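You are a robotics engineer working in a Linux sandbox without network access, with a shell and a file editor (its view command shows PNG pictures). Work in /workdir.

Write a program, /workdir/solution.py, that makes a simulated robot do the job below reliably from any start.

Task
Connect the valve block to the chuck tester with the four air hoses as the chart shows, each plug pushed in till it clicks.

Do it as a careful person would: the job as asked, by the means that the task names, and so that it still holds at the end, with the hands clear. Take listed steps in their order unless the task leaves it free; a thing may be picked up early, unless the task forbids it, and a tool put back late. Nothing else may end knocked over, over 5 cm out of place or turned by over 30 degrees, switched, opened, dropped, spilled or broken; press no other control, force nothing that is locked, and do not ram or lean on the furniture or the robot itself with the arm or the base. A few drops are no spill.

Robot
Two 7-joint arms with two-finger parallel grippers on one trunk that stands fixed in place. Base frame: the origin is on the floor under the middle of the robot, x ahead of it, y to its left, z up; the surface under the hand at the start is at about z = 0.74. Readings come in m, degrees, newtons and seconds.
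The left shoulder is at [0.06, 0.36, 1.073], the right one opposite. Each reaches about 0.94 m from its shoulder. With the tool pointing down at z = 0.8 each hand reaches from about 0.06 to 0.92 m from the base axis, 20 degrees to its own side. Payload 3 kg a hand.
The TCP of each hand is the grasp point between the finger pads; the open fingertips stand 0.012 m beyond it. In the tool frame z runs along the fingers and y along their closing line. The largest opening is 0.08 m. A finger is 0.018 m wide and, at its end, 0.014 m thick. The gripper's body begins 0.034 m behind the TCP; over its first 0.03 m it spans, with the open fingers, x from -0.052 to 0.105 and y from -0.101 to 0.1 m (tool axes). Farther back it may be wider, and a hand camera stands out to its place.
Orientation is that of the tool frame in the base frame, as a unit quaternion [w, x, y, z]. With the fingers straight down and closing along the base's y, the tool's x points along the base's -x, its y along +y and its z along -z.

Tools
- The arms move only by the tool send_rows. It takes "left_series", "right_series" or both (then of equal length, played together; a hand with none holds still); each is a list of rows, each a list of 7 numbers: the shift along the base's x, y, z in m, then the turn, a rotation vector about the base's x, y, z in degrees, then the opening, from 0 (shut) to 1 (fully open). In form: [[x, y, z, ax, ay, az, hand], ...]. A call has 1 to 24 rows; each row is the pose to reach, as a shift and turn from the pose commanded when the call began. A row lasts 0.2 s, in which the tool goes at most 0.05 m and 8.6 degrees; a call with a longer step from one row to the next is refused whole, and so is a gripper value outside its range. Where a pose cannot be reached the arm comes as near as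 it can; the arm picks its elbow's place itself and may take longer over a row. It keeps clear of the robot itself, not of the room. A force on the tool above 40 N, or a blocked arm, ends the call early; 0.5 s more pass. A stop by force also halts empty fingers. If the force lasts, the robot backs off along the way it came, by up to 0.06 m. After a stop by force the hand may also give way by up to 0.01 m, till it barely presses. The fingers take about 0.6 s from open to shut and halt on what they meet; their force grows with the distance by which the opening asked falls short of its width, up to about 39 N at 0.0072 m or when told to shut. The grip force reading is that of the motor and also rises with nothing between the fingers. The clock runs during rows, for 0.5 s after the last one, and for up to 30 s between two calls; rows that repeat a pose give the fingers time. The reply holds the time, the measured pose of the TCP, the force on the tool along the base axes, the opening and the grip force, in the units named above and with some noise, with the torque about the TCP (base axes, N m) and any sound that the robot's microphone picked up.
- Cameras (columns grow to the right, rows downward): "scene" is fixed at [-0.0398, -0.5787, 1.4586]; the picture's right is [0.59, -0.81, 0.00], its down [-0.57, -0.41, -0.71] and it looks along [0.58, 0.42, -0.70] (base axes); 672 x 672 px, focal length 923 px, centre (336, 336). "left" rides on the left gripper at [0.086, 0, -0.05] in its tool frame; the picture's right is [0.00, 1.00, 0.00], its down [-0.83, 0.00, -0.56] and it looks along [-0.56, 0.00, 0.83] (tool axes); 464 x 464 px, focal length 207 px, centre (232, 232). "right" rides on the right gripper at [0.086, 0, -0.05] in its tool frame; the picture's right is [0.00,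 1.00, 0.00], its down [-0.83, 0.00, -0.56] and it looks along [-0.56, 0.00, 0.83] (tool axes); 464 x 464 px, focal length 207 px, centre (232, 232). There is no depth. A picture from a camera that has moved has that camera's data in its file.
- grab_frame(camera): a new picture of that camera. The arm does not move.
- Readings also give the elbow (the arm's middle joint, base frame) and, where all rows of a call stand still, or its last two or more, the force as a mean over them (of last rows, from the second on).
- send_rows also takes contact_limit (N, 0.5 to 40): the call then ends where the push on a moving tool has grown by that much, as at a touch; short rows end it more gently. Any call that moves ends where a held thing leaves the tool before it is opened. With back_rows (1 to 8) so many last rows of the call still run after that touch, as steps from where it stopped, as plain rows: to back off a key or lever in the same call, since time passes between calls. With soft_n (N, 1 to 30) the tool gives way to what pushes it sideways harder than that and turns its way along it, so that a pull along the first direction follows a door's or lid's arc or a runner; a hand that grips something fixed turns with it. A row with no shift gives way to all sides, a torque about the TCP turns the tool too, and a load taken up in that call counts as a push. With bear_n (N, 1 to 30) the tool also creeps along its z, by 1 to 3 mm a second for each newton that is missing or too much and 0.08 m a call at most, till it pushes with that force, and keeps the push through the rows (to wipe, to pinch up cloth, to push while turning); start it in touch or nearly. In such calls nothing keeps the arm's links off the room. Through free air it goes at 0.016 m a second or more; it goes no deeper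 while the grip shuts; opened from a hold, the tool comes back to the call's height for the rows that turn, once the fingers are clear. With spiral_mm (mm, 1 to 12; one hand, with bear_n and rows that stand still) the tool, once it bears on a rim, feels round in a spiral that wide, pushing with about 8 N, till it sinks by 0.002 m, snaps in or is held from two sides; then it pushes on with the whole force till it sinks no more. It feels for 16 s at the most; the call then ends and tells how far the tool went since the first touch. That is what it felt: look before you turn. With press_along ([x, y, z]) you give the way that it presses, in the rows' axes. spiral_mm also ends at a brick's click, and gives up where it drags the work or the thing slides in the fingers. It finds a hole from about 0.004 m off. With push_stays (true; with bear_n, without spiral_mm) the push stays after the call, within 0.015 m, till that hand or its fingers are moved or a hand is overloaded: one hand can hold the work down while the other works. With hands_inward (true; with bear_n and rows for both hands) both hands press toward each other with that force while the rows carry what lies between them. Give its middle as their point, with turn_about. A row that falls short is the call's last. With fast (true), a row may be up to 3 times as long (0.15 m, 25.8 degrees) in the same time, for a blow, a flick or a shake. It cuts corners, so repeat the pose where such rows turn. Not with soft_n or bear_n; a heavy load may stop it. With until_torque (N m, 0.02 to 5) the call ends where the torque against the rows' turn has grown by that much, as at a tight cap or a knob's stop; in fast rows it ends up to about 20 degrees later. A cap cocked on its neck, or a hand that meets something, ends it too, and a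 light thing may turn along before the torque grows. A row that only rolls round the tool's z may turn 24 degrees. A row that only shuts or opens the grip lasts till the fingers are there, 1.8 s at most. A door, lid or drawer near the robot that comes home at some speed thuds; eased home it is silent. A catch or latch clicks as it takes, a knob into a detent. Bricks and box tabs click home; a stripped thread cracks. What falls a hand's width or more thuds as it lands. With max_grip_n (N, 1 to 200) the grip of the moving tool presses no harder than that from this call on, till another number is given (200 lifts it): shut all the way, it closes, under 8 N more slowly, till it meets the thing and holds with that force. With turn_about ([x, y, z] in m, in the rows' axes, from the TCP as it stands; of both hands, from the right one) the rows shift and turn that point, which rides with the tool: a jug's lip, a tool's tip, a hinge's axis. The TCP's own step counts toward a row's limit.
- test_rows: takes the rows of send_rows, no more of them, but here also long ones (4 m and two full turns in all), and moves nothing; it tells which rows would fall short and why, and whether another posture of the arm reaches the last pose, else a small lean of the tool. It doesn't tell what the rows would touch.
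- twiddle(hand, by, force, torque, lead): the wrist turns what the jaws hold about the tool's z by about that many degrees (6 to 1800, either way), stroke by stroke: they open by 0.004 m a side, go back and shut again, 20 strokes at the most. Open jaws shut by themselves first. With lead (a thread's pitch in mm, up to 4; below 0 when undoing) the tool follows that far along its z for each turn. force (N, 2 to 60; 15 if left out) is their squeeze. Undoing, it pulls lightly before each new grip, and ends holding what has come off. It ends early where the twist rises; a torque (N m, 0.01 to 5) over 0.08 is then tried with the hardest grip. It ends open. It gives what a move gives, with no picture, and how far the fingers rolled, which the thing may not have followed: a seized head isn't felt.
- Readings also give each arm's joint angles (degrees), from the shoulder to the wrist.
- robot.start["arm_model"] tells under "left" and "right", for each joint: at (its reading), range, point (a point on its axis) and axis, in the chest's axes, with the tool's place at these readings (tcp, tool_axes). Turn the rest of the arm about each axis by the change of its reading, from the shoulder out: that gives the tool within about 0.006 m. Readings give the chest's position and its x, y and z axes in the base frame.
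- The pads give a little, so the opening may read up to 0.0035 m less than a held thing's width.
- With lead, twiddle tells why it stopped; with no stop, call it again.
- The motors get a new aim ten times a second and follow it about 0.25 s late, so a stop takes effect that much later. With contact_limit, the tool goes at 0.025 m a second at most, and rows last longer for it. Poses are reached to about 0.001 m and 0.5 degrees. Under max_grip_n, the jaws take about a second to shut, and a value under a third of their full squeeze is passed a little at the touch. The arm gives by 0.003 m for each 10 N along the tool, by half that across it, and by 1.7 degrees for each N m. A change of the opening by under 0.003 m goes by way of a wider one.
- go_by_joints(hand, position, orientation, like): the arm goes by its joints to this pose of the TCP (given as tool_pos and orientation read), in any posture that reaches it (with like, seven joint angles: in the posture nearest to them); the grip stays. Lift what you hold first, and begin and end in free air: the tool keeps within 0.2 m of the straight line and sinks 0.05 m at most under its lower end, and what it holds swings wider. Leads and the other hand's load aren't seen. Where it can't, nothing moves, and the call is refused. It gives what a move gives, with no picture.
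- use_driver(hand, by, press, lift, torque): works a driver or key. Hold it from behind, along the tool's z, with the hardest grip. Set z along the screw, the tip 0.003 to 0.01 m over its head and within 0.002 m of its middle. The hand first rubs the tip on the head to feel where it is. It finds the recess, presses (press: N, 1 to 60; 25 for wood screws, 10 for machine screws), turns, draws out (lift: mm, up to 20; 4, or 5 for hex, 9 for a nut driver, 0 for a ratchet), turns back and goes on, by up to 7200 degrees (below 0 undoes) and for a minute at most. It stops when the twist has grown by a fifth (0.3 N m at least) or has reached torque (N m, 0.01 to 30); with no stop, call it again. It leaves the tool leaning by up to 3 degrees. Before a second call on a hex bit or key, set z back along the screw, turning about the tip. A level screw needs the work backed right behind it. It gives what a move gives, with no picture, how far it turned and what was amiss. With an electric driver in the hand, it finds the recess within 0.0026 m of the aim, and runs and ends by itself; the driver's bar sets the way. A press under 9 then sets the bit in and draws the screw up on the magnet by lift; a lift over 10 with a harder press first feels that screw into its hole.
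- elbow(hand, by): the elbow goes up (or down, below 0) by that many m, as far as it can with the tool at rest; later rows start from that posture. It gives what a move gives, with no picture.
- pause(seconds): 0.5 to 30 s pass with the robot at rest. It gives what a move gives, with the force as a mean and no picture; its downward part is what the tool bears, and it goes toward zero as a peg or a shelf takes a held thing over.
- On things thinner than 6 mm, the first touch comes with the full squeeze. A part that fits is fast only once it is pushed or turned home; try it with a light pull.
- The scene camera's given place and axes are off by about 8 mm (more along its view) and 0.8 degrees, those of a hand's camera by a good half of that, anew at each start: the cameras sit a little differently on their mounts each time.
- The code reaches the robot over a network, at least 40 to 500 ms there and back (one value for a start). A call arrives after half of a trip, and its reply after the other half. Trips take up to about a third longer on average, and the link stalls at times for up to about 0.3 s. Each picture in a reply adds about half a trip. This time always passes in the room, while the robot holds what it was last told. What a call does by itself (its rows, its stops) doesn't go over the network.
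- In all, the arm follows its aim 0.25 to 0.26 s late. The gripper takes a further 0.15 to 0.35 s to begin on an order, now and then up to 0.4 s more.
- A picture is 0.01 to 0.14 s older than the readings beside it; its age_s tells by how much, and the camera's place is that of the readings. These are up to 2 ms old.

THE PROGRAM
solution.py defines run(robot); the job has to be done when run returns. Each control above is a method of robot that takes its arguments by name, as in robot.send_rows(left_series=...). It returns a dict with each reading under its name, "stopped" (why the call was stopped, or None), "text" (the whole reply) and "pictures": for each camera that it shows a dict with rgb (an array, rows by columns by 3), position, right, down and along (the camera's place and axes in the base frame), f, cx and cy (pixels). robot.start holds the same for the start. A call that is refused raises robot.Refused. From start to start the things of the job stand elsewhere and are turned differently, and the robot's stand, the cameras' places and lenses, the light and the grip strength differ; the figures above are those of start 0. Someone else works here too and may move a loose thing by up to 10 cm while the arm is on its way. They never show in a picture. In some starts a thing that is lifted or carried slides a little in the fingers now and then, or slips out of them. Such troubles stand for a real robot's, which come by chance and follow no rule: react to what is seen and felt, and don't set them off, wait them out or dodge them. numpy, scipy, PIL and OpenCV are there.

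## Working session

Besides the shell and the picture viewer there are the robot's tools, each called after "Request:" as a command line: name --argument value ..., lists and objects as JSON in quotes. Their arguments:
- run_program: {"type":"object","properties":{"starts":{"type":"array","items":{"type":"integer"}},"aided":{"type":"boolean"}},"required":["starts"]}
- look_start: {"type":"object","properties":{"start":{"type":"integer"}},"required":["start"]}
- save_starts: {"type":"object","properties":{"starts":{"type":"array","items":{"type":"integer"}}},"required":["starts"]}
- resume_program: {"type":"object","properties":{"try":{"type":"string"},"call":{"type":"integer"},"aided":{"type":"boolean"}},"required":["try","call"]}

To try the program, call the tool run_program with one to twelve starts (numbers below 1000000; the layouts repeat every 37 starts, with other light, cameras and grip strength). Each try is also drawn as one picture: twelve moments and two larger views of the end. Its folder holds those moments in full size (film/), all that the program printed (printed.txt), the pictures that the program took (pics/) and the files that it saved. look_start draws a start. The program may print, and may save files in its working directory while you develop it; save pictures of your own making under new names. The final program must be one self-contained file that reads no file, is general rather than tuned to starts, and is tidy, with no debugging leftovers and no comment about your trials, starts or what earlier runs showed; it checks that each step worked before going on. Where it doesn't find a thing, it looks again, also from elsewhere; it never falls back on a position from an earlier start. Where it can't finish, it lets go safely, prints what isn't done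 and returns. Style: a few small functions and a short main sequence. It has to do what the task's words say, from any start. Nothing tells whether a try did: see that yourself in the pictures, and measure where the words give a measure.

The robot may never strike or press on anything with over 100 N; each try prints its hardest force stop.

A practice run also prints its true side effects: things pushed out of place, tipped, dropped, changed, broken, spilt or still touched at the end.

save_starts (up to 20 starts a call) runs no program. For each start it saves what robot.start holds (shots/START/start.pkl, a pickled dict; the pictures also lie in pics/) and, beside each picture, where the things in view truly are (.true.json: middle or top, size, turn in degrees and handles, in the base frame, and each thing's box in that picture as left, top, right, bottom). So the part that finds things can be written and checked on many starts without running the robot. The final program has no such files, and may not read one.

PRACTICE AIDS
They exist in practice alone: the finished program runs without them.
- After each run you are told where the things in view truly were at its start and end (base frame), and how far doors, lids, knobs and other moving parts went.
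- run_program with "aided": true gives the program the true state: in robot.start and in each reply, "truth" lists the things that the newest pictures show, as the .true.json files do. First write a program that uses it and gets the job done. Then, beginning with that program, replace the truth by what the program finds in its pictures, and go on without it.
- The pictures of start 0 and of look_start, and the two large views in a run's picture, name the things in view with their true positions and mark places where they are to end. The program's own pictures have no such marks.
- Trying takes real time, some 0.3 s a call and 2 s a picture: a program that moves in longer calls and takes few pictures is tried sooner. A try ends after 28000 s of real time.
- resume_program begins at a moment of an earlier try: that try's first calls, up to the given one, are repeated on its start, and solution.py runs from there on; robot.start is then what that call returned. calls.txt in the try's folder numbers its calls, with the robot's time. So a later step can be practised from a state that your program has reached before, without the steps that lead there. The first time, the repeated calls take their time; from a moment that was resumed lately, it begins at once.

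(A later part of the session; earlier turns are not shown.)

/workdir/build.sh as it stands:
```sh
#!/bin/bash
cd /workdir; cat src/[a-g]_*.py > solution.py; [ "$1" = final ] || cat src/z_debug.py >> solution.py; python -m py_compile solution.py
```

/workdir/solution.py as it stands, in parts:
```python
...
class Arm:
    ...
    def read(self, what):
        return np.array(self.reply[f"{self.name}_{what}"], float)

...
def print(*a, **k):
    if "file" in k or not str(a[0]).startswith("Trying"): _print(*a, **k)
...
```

View /workdir/v/a.png

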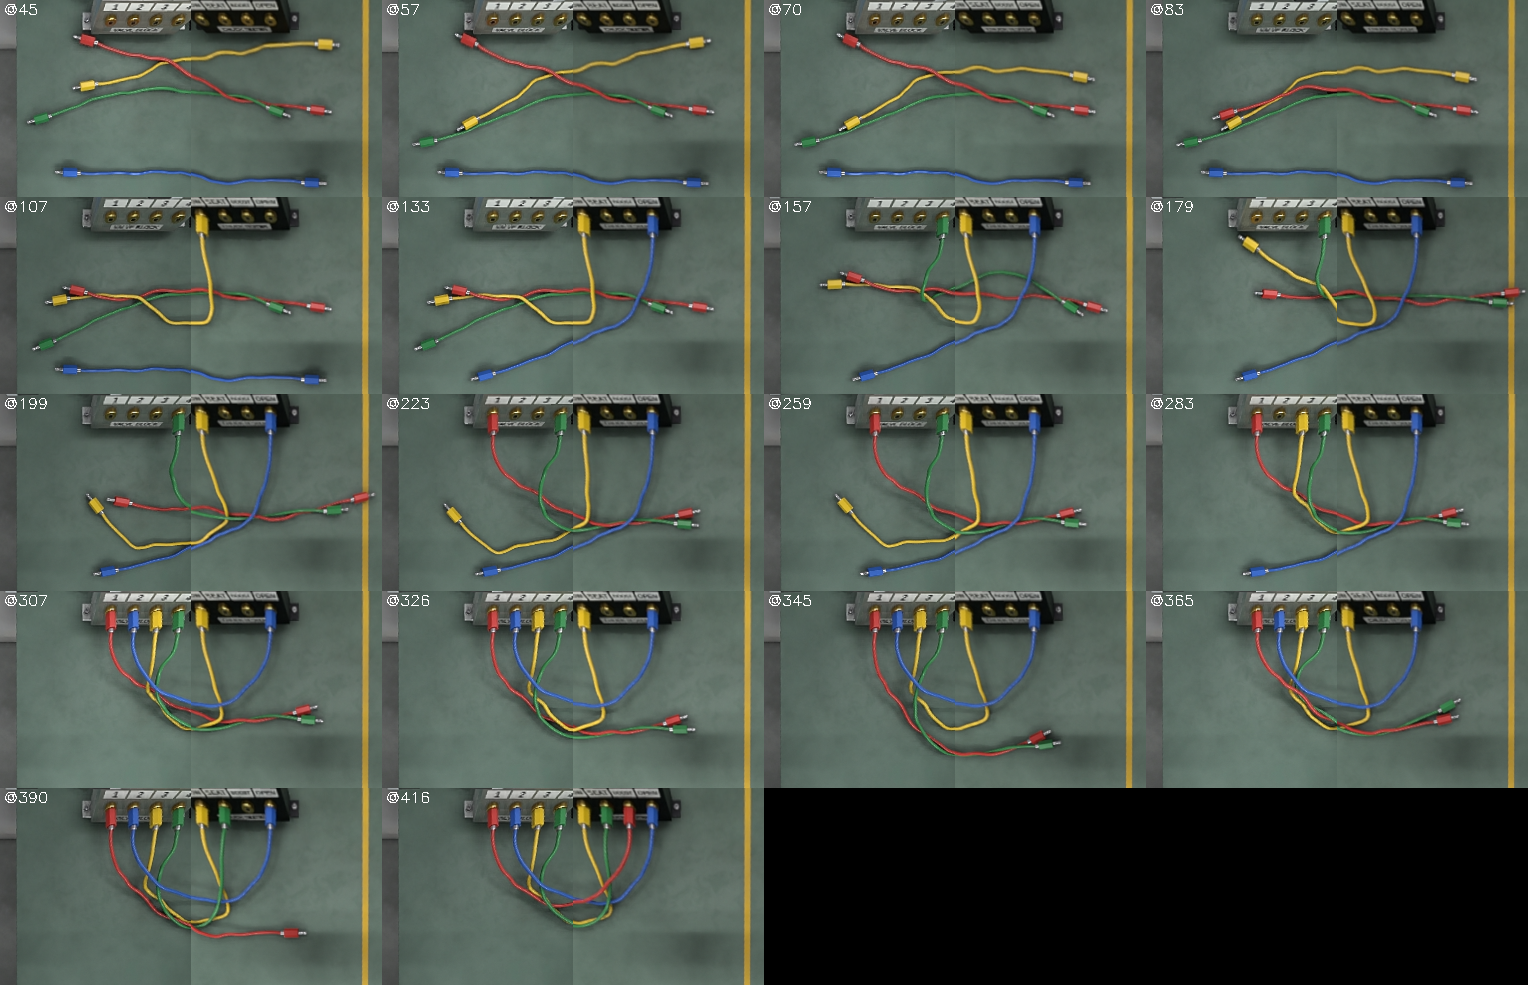

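```bash
cd /workdir && cat src/[a-g]_*.py src/z_debug.py src/t_bury.py > solution.py && python -m py_compile solution.py
```

```text
(no output)
```

Request:
run_program --starts '[401,405,409,413,417,421,425,429,433,436]'

```text
start 401: the program ran to its end; ended at 734 s after 374 calls; force stops 0; side effects: none; picture: runs/042_start401/film.png
truly, at the start (base frame, m): red air hose middle [0.525, 0.017, 0.744]; red hose plug middle [0.529, 0.263, 0.748], turned -168.0 degrees; red hose plug middle [0.52, -0.228, 0.748], turned -165.0 degrees; blue air hose middle [0.307, 0.035, 0.744]; blue hose plug middle [0.28, 0.279, 0.748], turned -161.0 degrees; blue hose plug middle [0.333, -0.209, 0.748], turned -164.0 degrees; yellow air hose middle [0.488, 0.092, 0.744]; yellow hose plug middle [0.501, 0.337, 0.748], turned -164.0 degrees; yellow hose plug middle [0.474, -0.153, 0.748], turned -165.0 degrees; green air hose middle [0.401, -0.025, 0.744]; green hose plug middle [0.372, 0.218, 0.748], turned -161.0 degrees; green hose plug middle [0.429, -0.269, 0.748], turned -160.0 degrees; hose chart middle [0.801, -0.044, 0.873], turned -86.0 degrees; brass height sleeve middle [0.49, -0.46, 0.794], turned -90.0 degrees
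truly, at the end (base frame, m): red air hose middle [0.458, 0.049, 0.764]; red hose plug middle [0.56, 0.21, 0.785], turned 83.0 degrees; red hose plug middle [0.56, -0.09, 0.785], turned -90.0 degrees; blue air hose middle [0.454, 0.029, 0.771]; blue hose plug middle [0.56, 0.17, 0.785], turned 88.0 degrees; blue hose plug middle [0.56, -0.13, 0.785], turned -124.0 degrees; yellow air hose middle [0.435, 0.054, 0.763]; yellow hose plug middle [0.56, 0.13, 0.785], turned -83.0 degrees; yellow hose plug middle [0.56, -0.01, 0.785], turned -140.0 degrees; green air hose middle [0.434, 0.026, 0.764]; green hose plug middle [0.56, 0.09, 0.785], turned -102.0 degrees; green hose plug middle [0.56, -0.05, 0.785], turned -125.0 degrees; brass height sleeve middle [0.49, -0.46, 0.794], turned -90.0 degrees; round anvil middle [0.37, -0.46, 0.757], turned -90.0 degrees; anvil holder middle [0.37, -0.46, 0.747], turned -90.0 degrees; hose chart middle [0.801, -0.044, 0.873], turned -86.0 degrees
All eight plugs have clicked in and are seen home.
~yR J ~rL ~rR J rR+5 [rR] yR-30 gR bR (22:17,1) J | rL+50 ^rR !draw_out@224 ~rR J ^rR !draw_out@250 yL J gL bL !check_hold@318 bL J rR

start 405: the program ran to its end; ended at 668 s after 332 calls; force stops 0; side effects: none; picture: runs/042_start405/film.png
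truly, at the start (base frame, m): red air hose middle [0.589, -0.077, 0.744]; red hose plug middle [0.59, 0.169, 0.748], turned -167.0 degrees; red hose plug middle [0.587, -0.322, 0.748], turned -164.0 degrees; blue air hose middle [0.42, -0.218, 0.744]; blue hose plug middle [0.401, 0.027, 0.748], turned 159.0 degrees; blue hose plug middle [0.444, -0.462, 0.748], turned 151.0 degrees; yellow air hose middle [0.526, -0.11, 0.744]; yellow hose plug middle [0.513, 0.135, 0.748], turned -158.0 degrees; yellow hose plug middle [0.538, -0.355, 0.748], turned -159.0 degrees; green air hose middle [0.437, -0.141, 0.744]; green hose plug middle [0.419, 0.104, 0.748], turned 164.0 degrees; green hose plug middle [0.449, -0.386, 0.748], turned 155.0 degrees; brass height sleeve middle [0.54, -0.61, 0.794], turned -90.0 degrees; round anvil middle [0.42, -0.61, 0.757], turned -90.0 degrees; anvil holder middle [0.42, -0.61, 0.747], turned -90.0 degrees
truly, at the end (base frame, m): red air hose middle [0.509, -0.096, 0.769]; red hose plug middle [0.61, 0.06, 0.785], turned 91.0 degrees; red hose plug middle [0.611, -0.24, 0.785], turned 90.0 degrees; blue air hose middle [0.504, -0.123, 0.769]; blue hose plug middle [0.61, 0.02, 0.785], turned -63.0 degrees; blue hose plug middle [0.611, -0.28, 0.785], turned 51.0 degrees; yellow air hose middle [0.486, -0.099, 0.761]; yellow hose plug middle [0.61, -0.02, 0.785], turned 83.0 degrees; yellow hose plug middle [0.611, -0.16, 0.785], turned 36.0 degrees; green air hose middle [0.484, -0.137, 0.771]; green hose plug middle [0.61, -0.06, 0.785], turned 2.0 degrees; green hose plug middle [0.611, -0.2, 0.785], turned 94.0 degrees; brass height sleeve middle [0.54, -0.61, 0.794], turned -90.0 degrees; round anvil middle [0.42, -0.61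, 0.757], turned -90.0 degrees; anvil holder middle [0.42, -0.61, 0.747], turned -90.0 degrees; hose chart middle [0.873, -0.206, 0.873], turned -91.0 degrees
All eight plugs have clicked in and are seen home.
~rR J ~rL J ~rR J rL+5 [rL] yL gL+20 bL | rR J ^rL yR gR J rL (22:11,1) (30:1,0) bR J

start 409: the program ran to its end; ended at 1060 s after 473 calls; force stops 0; side effects: none; picture: runs/042_start409/film.png
truly, at the start (base frame, m): red air hose middle [0.472, -0.094, 0.745]; red hose plug middle [0.415, 0.144, 0.748], turned -174.0 degrees; red hose plug middle [0.537, -0.331, 0.748], turned -2.0 degrees; blue air hose middle [0.317, -0.096, 0.744]; blue hose plug middle [0.304, 0.15, 0.748], turned -164.0 degrees; blue hose plug middle [0.33, -0.341, 0.748], turned -167.0 degrees; yellow air hose middle [0.491, -0.114, 0.744]; yellow hose plug middle [0.52, 0.128, 0.748], turned -169.0 degrees; yellow hose plug middle [0.455, -0.356, 0.748], turned 176.0 degrees; green air hose middle [0.343, -0.013, 0.744]; green hose plug middle [0.344, 0.233, 0.748], turned -169.0 degrees; green hose plug middle [0.34, -0.258, 0.748], turned -168.0 degrees; brass height sleeve middle [0.49, -0.56, 0.794], turned -90.0 degrees; hose chart middle [0.794, -0.123, 0.873], turned -88.0 degrees; round anvil middle [0.37, -0.56, 0.757], turned -90.0 degrees
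truly, at the end (base frame, m): red air hose middle [0.455, -0.042, 0.764]; red hose plug middle [0.56, 0.11, 0.785], turned 3.0 degrees; red hose plug middle [0.56, -0.19, 0.785], turned 64.0 degrees; blue air hose middle [0.453, -0.081, 0.77]; blue hose plug middle [0.56, 0.07, 0.785], turned -6.0 degrees; blue hose plug middle [0.56, -0.23, 0.785], turned -56.0 degrees; yellow air hose middle [0.434, -0.046, 0.765]; yellow hose plug middle [0.56, 0.03, 0.785], turned -90.0 degrees; yellow hose plug middle [0.56, -0.11, 0.785], turned 166.0 degrees; green air hose middle [0.434, -0.086, 0.767]; green hose plug middle [0.56, -0.01, 0.785], turned 2.0 degrees; green hose plug middle [0.56, -0.15, 0.785], turned -88.0 degrees; brass height sleeve middle [0.49, -0.56, 0.794], turned -90.0 degrees; round anvil middle [0.37, -0.56, 0.757], turned -90.0 degrees; anvil holder middle [0.37, -0.56, 0.747], turned -90.0 degrees; hose chart middle [0.794, -0.123, 0.873], turned -88.0 degrees
All eight plugs have clicked in and are seen home.
~yL J ~rR J yL+60 !pick_up@83 yL+55 [yL] rL J gL !carry@151 gL bL J | yL<0,17>+10 !pick_up@213 yL !examine@224 yR rR J yL !check_hold@291 yL bR+45 !pick_up@335 bR+45 !check_hold@357 J ^gR ^bR bR J gR

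start 413: the program ran to its end; ended at 796 s after 373 calls; force stops 0; side effects: none; picture: runs/042_start413/film.png
truly, at the start (base frame, m): red air hose middle [0.542, -0.059, 0.744]; red hose plug middle [0.595, 0.18, 0.748], turned 159.0 degrees; red hose plug middle [0.526, -0.303, 0.748], turned 174.0 degrees; blue air hose middle [0.325, -0.195, 0.744]; blue hose plug middle [0.276, 0.046, 0.748], turned -167.0 degrees; blue hose plug middle [0.373, -0.436, 0.748], turned -180.0 degrees; yellow air hose middle [0.499, -0.179, 0.744]; yellow hose plug middle [0.517, 0.066, 0.748], turned -165.0 degrees; yellow hose plug middle [0.481, -0.424, 0.748], turned -165.0 degrees; green air hose middle [0.335, -0.085, 0.744]; green hose plug middle [0.308, 0.159, 0.748], turned -174.0 degrees; green hose plug middle [0.377, -0.326, 0.748], turned -161.0 degrees; brass height sleeve middle [0.49, -0.61, 0.794], turned -90.0 degrees; round anvil middle [0.37, -0.61, 0.757], turned -90.0 degrees; hose chart middle [0.806, -0.125, 0.873], turned -89.0 degrees; anvil holder middle [0.37, -0.61, 0.747], turned -90.0 degrees
truly, at the end (base frame, m): red air hose middle [0.455, -0.092, 0.766]; red hose plug middle [0.56, 0.06, 0.785], turned -87.0 degrees; red hose plug middle [0.56, -0.24, 0.785], turned 134.0 degrees; blue air hose middle [0.454, -0.133, 0.767]; blue hose plug middle [0.56, 0.02, 0.785], turned -98.0 degrees; blue hose plug middle [0.56, -0.28, 0.785], turned 91.0 degrees; yellow air hose middle [0.435, -0.099, 0.763]; yellow hose plug middle [0.56, -0.02, 0.785], turned 26.0 degrees; yellow hose plug middle [0.56, -0.16, 0.785], turned 69.0 degrees; green air hose middle [0.434, -0.136, 0.768]; green hose plug middle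 [0.56, -0.059, 0.785], turned 102.0 degrees; green hose plug middle [0.56, -0.2, 0.785], turned 90.0 degrees; brass height sleeve middle [0.49, -0.61, 0.794], turned -90.0 degrees; round anvil middle [0.37, -0.61, 0.757], turned -90.0 degrees; anvil holder middle [0.37, -0.61, 0.747], turned -90.0 degrees
All eight plugs have clicked in and are seen home.
J ~yL ~rR ~rL ~rL REF J yR-35 [yR] rR J bR J | yR-5 !pick_up@171 yR-5 !pick_up@182 yL ^yR rL yR J bL gR !check_hold@317 gR (22:16,3) gL

start 417: the program ran to its end; ended at 640 s after 300 calls; force stops 0; side effects: none; picture: runs/042_start417/film.png
truly, at the start (base frame, m): red air hose middle [0.651, 0.018, 0.744]; red hose plug middle [0.658, 0.263, 0.748], turned -169.0 degrees; red hose plug middle [0.643, -0.228, 0.748], turned -165.0 degrees; blue air hose middle [0.451, -0.091, 0.744]; blue hose plug middle [0.414, 0.152, 0.748], turned -158.0 degrees; blue hose plug middle [0.487, -0.334, 0.748], turned -161.0 degrees; yellow air hose middle [0.546, -0.065, 0.745]; yellow hose plug middle [0.56, 0.18, 0.748], turned 151.0 degrees; yellow hose plug middle [0.51, -0.307, 0.749], turned -105.0 degrees; green air hose middle [0.487, -0.098, 0.744]; green hose plug middle [0.488, 0.141, 0.748], turned 158.0 degrees; green hose plug middle [0.582, -0.311, 0.748], turned -161.0 degrees; brass height sleeve middle [0.59, -0.51, 0.794], turned -90.0 degrees
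truly, at the end (base frame, m): red air hose middle [0.556, 0.009, 0.762]; red hose plug middle [0.66, 0.16, 0.785], turned 106.0 degrees; red hose plug middle [0.66, -0.14, 0.785], turned 92.0 degrees; blue air hose middle [0.553, -0.031, 0.774]; blue hose plug middle [0.66, 0.12, 0.785], turned -60.0 degrees; blue hose plug middle [0.66, -0.18, 0.785], turned 21.0 degrees; yellow air hose middle [0.535, 0.004, 0.763]; yellow hose plug middle [0.66, 0.08, 0.785], turned -69.0 degrees; yellow hose plug middle [0.66, -0.06, 0.785], turned -91.0 degrees; green air hose middle [0.535, -0.036, 0.766]; green hose plug middle [0.66, 0.04, 0.785], turned 89.0 degrees; green hose plug middle [0.66, -0.1, 0.785], turned 89.0 degrees; brass height sleeve middle [0.59, -0.51, 0.794], turned -90.0 degrees; round anvil middle [0.47, -0.51, 0.757], turned -90.0 degrees; anvil holder middle [0.47, -0.51, 0.747], turned -90.0 degrees; hose chart middle [0.887, -0.099, 0.873], turned -92.0 degrees
All eight plugs have clicked in and are seen home.
~yL J ~rR J ~rL J rL [rL] yL+15 gL bL | rR-10 yR (22:15,1) gR bR rL

start 421: the program ran to its end; ended at 718 s after 321 calls; force stops 0; side effects: none; picture: runs/042_start421/film.png
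truly, at the start (base frame, m): red air hose middle [0.51, -0.19, 0.744]; red hose plug middle [0.473, 0.053, 0.748], turned -158.0 degrees; red hose plug middle [0.547, -0.433, 0.748], turned -155.0 degrees; blue air hose middle [0.376, -0.178, 0.744]; blue hose plug middle [0.353, 0.066, 0.748], turned -161.0 degrees; blue hose plug middle [0.399, -0.423, 0.748], turned -165.0 degrees; yellow air hose middle [0.523, -0.061, 0.744]; yellow hose plug middle [0.47, 0.179, 0.748], turned -149.0 degrees; yellow hose plug middle [0.575, -0.301, 0.748], turned -149.0 degrees; green air hose middle [0.404, -0.054, 0.744]; green hose plug middle [0.393, 0.192, 0.748], turned -166.0 degrees; green hose plug middle [0.414, -0.299, 0.748], turned -165.0 degrees; brass height sleeve middle [0.54, -0.61, 0.794], turned -90.0 degrees
truly, at the end (base frame, m): red air hose middle [0.506, -0.092, 0.762]; red hose plug middle [0.61, 0.06, 0.785], turned 24.0 degrees; red hose plug middle [0.611, -0.24, 0.785], turned -80.0 degrees; blue air hose middle [0.503, -0.131, 0.772]; blue hose plug middle [0.61, 0.02, 0.785], turned -78.0 degrees; blue hose plug middle [0.611, -0.28, 0.785], turned 14.0 degrees; yellow air hose middle [0.485, -0.102, 0.765]; yellow hose plug middle [0.61, -0.02, 0.785], turned -102.0 degrees; yellow hose plug middle [0.611, -0.16, 0.785], turned -94.0 degrees; green air hose middle [0.485, -0.134, 0.764]; green hose plug middle [0.61, -0.06, 0.785], turned -53.0 degrees; green hose plug middle [0.61, -0.2, 0.785], turned -68.0 degrees; brass height sleeve middle [0.54, -0.61, 0.794], turned -90.0 degrees; round anvil middle [0.42, -0.61, 0.757], turned -90.0 degrees; anvil holder middle [0.42, -0.61, 0.747], turned -90.0 degrees
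All eight plugs have clicked in and are seen home.
~yR J yL [yL] rL gL bL | yR<1,4>+60 !pick_up@158 rR+20 (22:27,-2) (30:0,1) !push_in@182 rR J yR gR J bR J yL

start 425: the program ran to its end; ended at 786 s after 338 calls; force stops 0; side effects: none; picture: runs/042_start425/film.png
truly, at the start (base frame, m): red air hose middle [0.501, -0.14, 0.745]; red hose plug middle [0.469, 0.102, 0.748], turned 179.0 degrees; red hose plug middle [0.582, -0.369, 0.748], turned -62.0 degrees; blue air hose middle [0.357, -0.156, 0.744]; blue hose plug middle [0.342, 0.089, 0.748], turned -164.0 degrees; blue hose plug middle [0.371, -0.401, 0.748], turned -167.0 degrees; yellow air hose middle [0.54, -0.08, 0.744]; yellow hose plug middle [0.557, 0.163, 0.748], turned -174.0 degrees; yellow hose plug middle [0.51, -0.323, 0.748], turned 160.0 degrees; green air hose middle [0.417, -0.166, 0.744]; green hose plug middle [0.42, 0.08, 0.748], turned -168.0 degrees; green hose plug middle [0.414, -0.411, 0.748], turned -168.0 degrees; brass height sleeve middle [0.54, -0.61, 0.794], turned -90.0 degrees; round anvil middle [0.42, -0.61, 0.757], turned -90.0 degrees; hose chart middle [0.864, -0.144, 0.873], turned -93.0 degrees; anvil holder middle [0.42, -0.61, 0.747], turned -90.0 degrees
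truly, at the end (base frame, m): red air hose middle [0.502, -0.092, 0.768]; red hose plug middle [0.61, 0.06, 0.785], turned -71.0 degrees; red hose plug middle [0.61, -0.239, 0.785], turned 10.0 degrees; blue air hose middle [0.506, -0.131, 0.771]; blue hose plug middle [0.61, 0.02, 0.785], turned 56.0 degrees; blue hose plug middle [0.611, -0.28, 0.785], turned 92.0 degrees; yellow air hose middle [0.488, -0.103, 0.765]; yellow hose plug middle [0.61, -0.02, 0.785], turned 90.0 degrees; yellow hose plug middle [0.611, -0.16, 0.785], turned 90.0 degrees; green air hose middle [0.498, -0.144, 0.765]; green hose plug middle [0.61, -0.06, 0.785], turned -83.0 degrees; green hose plug middle [0.611, -0.2, 0.785], turned 124.0 degrees; brass height sleeve middle [0.54, -0.61, 0.794], turned -90.0 degrees; round anvil middle [0.42, -0.61, 0.757], turned -90.0 degrees; anvil holder middle [0.42, -0.61, 0.747], turned -90.0 degrees
All eight plugs have clicked in and are seen home.
~yL J ~rR J rR [rR] ~yR J gR J bR J | yL+30 (22:12,-2) (30:17,4) !push_in@176 yL (22:14,2) rL+25 gL bL yR<3,2> rR J

start 429: the program ran to its end; ended at 648 s after 316 calls; force stops 0; side effects: none; picture: runs/042_start429/film.png
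truly, at the start (base frame, m): red air hose middle [0.447, -0.233, 0.744]; red hose plug middle [0.448, 0.012, 0.748], turned -167.0 degrees; red hose plug middle [0.445, -0.479, 0.748], turned -164.0 degrees; blue air hose middle [0.314, -0.201, 0.744]; blue hose plug middle [0.326, 0.045, 0.748], turned -170.0 degrees; blue hose plug middle [0.302, -0.446, 0.748], turned -173.0 degrees; yellow air hose middle [0.554, -0.193, 0.744]; yellow hose plug middle [0.524, 0.051, 0.748], turned -154.0 degrees; yellow hose plug middle [0.583, -0.437, 0.748], turned -155.0 degrees; green air hose middle [0.39, -0.237, 0.744]; green hose plug middle [0.39, 0.008, 0.748], turned -168.0 degrees; green hose plug middle [0.39, -0.483, 0.748], turned -167.0 degrees; hose chart middle [0.769, -0.234, 0.873], turned -88.0 degrees; brass height sleeve middle [0.49, -0.66, 0.794], turned -90.0 degrees; round anvil middle [0.37, -0.66, 0.757], turned -90.0 degrees; anvil holder middle [0.37, -0.66, 0.747], turned -90.0 degrees
truly, at the end (base frame, m): red air hose middle [0.455, -0.141, 0.766]; red hose plug middle [0.56, 0.01, 0.785], turned 2.0 degrees; red hose plug middle [0.561, -0.29, 0.785], turned 130.0 degrees; blue air hose middle [0.453, -0.181, 0.77]; blue hose plug middle [0.56, -0.03, 0.785], turned -164.0 degrees; blue hose plug middle [0.561, -0.33, 0.785], turned 88.0 degrees; yellow air hose middle [0.437, -0.152, 0.762]; yellow hose plug middle [0.561, -0.07, 0.785], turned -90.0 degrees; yellow hose plug middle [0.561, -0.21, 0.785], turned 122.0 degrees; green air hose middle [0.434, -0.187, 0.769]; green hose plug middle [0.561, -0.11, 0.785], turned 80.0 degrees; green hose plug middle [0.561, -0.25, 0.785], turned 90.0 degrees; brass height sleeve middle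 [0.49, -0.66, 0.794], turned -90.0 degrees; round anvil middle [0.37, -0.66, 0.757], turned -90.0 degrees; anvil holder middle [0.37, -0.66, 0.747], turned -90.0 degrees; hose chart middle [0.769, -0.234, 0.873], turned -88.0 degrees
All eight plugs have clicked in and are seen home.
J ~rL J ~yL J ~yR J ~yR J yL [yL] rL+60 gL | yR J rR J yL gR bR bL

start 433: the program ran to its end; ended at 1126 s after 520 calls; force stops 0; side effects: none; picture: runs/042_start433/film.png
truly, at the start (base frame, m): red air hose middle [0.549, -0.139, 0.744]; red hose plug middle [0.556, 0.107, 0.748], turned -169.0 degrees; red hose plug middle [0.541, -0.384, 0.748], turned -165.0 degrees; blue air hose middle [0.328, -0.212, 0.744]; blue hose plug middle [0.334, 0.033, 0.748], turned -168.0 degrees; blue hose plug middle [0.323, -0.458, 0.748], turned -172.0 degrees; yellow air hose middle [0.493, -0.23, 0.744]; yellow hose plug middle [0.485, 0.015, 0.748], turned -159.0 degrees; yellow hose plug middle [0.5, -0.476, 0.748], turned -160.0 degrees; green air hose middle [0.419, -0.176, 0.744]; green hose plug middle [0.446, 0.068, 0.748], turned -174.0 degrees; green hose plug middle [0.391, -0.42, 0.748], turned -173.0 degrees; brass height sleeve middle [0.49, -0.66, 0.794], turned -90.0 degrees; round anvil middle [0.37, -0.66, 0.757], turned -90.0 degrees; anvil holder middle [0.37, -0.66, 0.747], turned -90.0 degrees; hose chart middle [0.788, -0.21, 0.873], turned -80.0 degrees
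truly, at the end (base frame, m): red air hose middle [0.453, -0.139, 0.768]; red hose plug middle [0.56, 0.01, 0.785], turned -90.0 degrees; red hose plug middle [0.561, -0.29, 0.785], turned -90.0 degrees; blue air hose middle [0.455, -0.18, 0.765]; blue hose plug middle [0.56, -0.03, 0.785], turned 103.0 degrees; blue hose plug middle [0.56, -0.33, 0.785], turned 90.0 degrees; yellow air hose middle [0.437, -0.127, 0.769]; yellow hose plug middle [0.56, -0.07, 0.785], turned 91.0 degrees; yellow hose plug middle [0.56, -0.21, 0.785], turned 92.0 degrees; green air hose middle [0.435, -0.185, 0.766]; green hose plug middle [0.56, -0.11, 0.785], turned 108.0 degrees; green hose plug middle [0.561, -0.25, 0.785], turned 178.0 degrees; brass height sleeve middle [0.49, -0.66, 0.794], turned -90.0 degrees; round anvil middle [0.37, -0.66, 0.757], turned -90.0 degrees; anvil holder middle [0.37, -0.66, 0.747], turned -90.0 degrees; hose chart middle [0.788, -0.21, 0.873], turned -80.0 degrees
All eight plugs have clicked in and are seen home.
J J ~yL ~rR ~rL J yR [yR] ~rR ~rR J gR J bR (22:15,-1) J | yL+15 !pick_up@194 yL+15 !pick_up@213 yR+60 !pick_up@225 ^yL yL rL !pick_up@304 ^rR rL (22:16,-3) (30:14,-3) !push_in@379 rR+25 J rL J gL bL yR (22:12,-3) J

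start 436: the program ran to its end; ended at 770 s after 327 calls; force stops 0; side effects: none; picture: runs/042_start436/film.png
truly, at the start (base frame, m): red air hose middle [0.435, -0.002, 0.745]; red hose plug middle [0.435, 0.241, 0.748], turned -175.0 degrees; red hose plug middle [0.503, -0.23, 0.749], turned -59.0 degrees; blue air hose middle [0.32, -0.036, 0.744]; blue hose plug middle [0.319, 0.21, 0.748], turned -167.0 degrees; blue hose plug middle [0.321, -0.281, 0.748], turned -170.0 degrees; yellow air hose middle [0.488, -0.068, 0.744]; yellow hose plug middle [0.489, 0.178, 0.748], turned 173.0 degrees; yellow hose plug middle [0.485, -0.314, 0.748], turned -161.0 degrees; green air hose middle [0.437, -0.134, 0.744]; green hose plug middle [0.477, 0.107, 0.748], turned 53.0 degrees; green hose plug middle [0.404, -0.375, 0.748], turned -168.0 degrees; hose chart middle [0.772, -0.078, 0.873], turned -83.0 degrees; brass height sleeve middle [0.49, -0.56, 0.794], turned -90.0 degrees
truly, at the end (base frame, m): red air hose middle [0.453, -0.044, 0.772]; red hose plug middle [0.56, 0.11, 0.785], turned -90.0 degrees; red hose plug middle [0.56, -0.19, 0.785], turned -171.0 degrees; blue air hose middle [0.454, -0.077, 0.763]; blue hose plug middle [0.56, 0.07, 0.785], turned -88.0 degrees; blue hose plug middle [0.56, -0.23, 0.785], turned -90.0 degrees; yellow air hose middle [0.434, -0.046, 0.766]; yellow hose plug middle [0.56, 0.03, 0.785], turned -85.0 degrees; yellow hose plug middle [0.56, -0.11, 0.785], turned -100.0 degrees; green air hose middle [0.439, -0.079, 0.762]; green hose plug middle [0.56, -0.01, 0.785], turned -89.0 degrees; green hose plug middle [0.56, -0.15, 0.785], turned -110.0 degrees; brass height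 sleeve middle [0.49, -0.56, 0.794], turned -90.0 degrees; round anvil middle [0.37, -0.56, 0.757], turned -90.0 degrees; anvil holder middle [0.37, -0.56, 0.747], turned -90.0 degrees; hose chart middle [0.772, -0.078, 0.873], turned -83.0 degrees
All eight plugs have clicked in and are seen home.
~gL J ~rR J bR [bR] gR J yR rR J | bL ^bR ~bR J bR J yL+5 gL+25 J rL<2,4> (22:15,1)
```

```bash
cd /workdir && ./build.sh final && cp solution.py keep/final_043.py && wc -l solution.py && awk 'length>120' solution.py | wc -l && grep -nE "open\(|pickle|truth|_say|DEBUG|import os|TODO" solution.py; python -m pyflakes solution.py 2>&1 | head; python - <<'E'
import ast,re
s=open('/workdir/solution.py').read(); t=ast.parse(s)
names=[n.name for n in ast.walk(t) if isinstance(n,(ast.FunctionDef,ast.ClassDef))]
names+=[x.id for n in t.body if isinstance(n,ast.Assign) for tg in n.targets for x in ast.walk(tg) if isinstance(x,ast.Name)]
print('unused:',[n for n in names if len(re.findall(r'\b'+n+r'\b',s))<2])
print('longest:',sorted(((n.end_lineno-n.lineno+1,n.name) for n in ast.walk(t) if isinstance(n,ast.FunctionDef)),reverse=True)[:6])
E
grep -n "#" solution.py | cut -c1-130; ls runs | grep -E "start(912[0-9][0-9])" | head
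```

```text
953 solution.py
0
python3.13: No module named pyflakes
unused: []
longest: [(28, 'push_in'), (24, 'fit_block'), (23, 'spot_rings'), (19, 'plan_stretch'), (19, 'plan_rake'), (17, 'survey')]
16:# The chart: valve port and tester port of each hose. Labels run from the robot's left.
20:# The bench mat's colour; each hose's hue in degrees, and the saturation at its edge against that mat.
24:# Sizes in m.
29:# Joint angles in degrees, far from all limits and with the elbow a little outward.
47:# ---------------------------------------------------------------- arms
170:# ---------------------------------------------------------------- pictures
205:# ---------------------------------------------------------------- the two blocks
299:# ---------------------------------------------------------------- plugs
406:# ---------------------------------------------------------------- the bench
412:# The gripper in its own axes: body, rear box, camera, wrist; and a finger from its pad outward.
421:# Collars, blocks, solenoids, chuck and chart, seen from the middle of the ports:
422:# how far inward each begins, its middle leftward, its half width and its top.
427:# Other places to look from: how far inward and outward of the usual one, and the turn of the hand.
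579:# ---------------------------------------------------------------- the steps
864:# ---------------------------------------------------------------- the job
```

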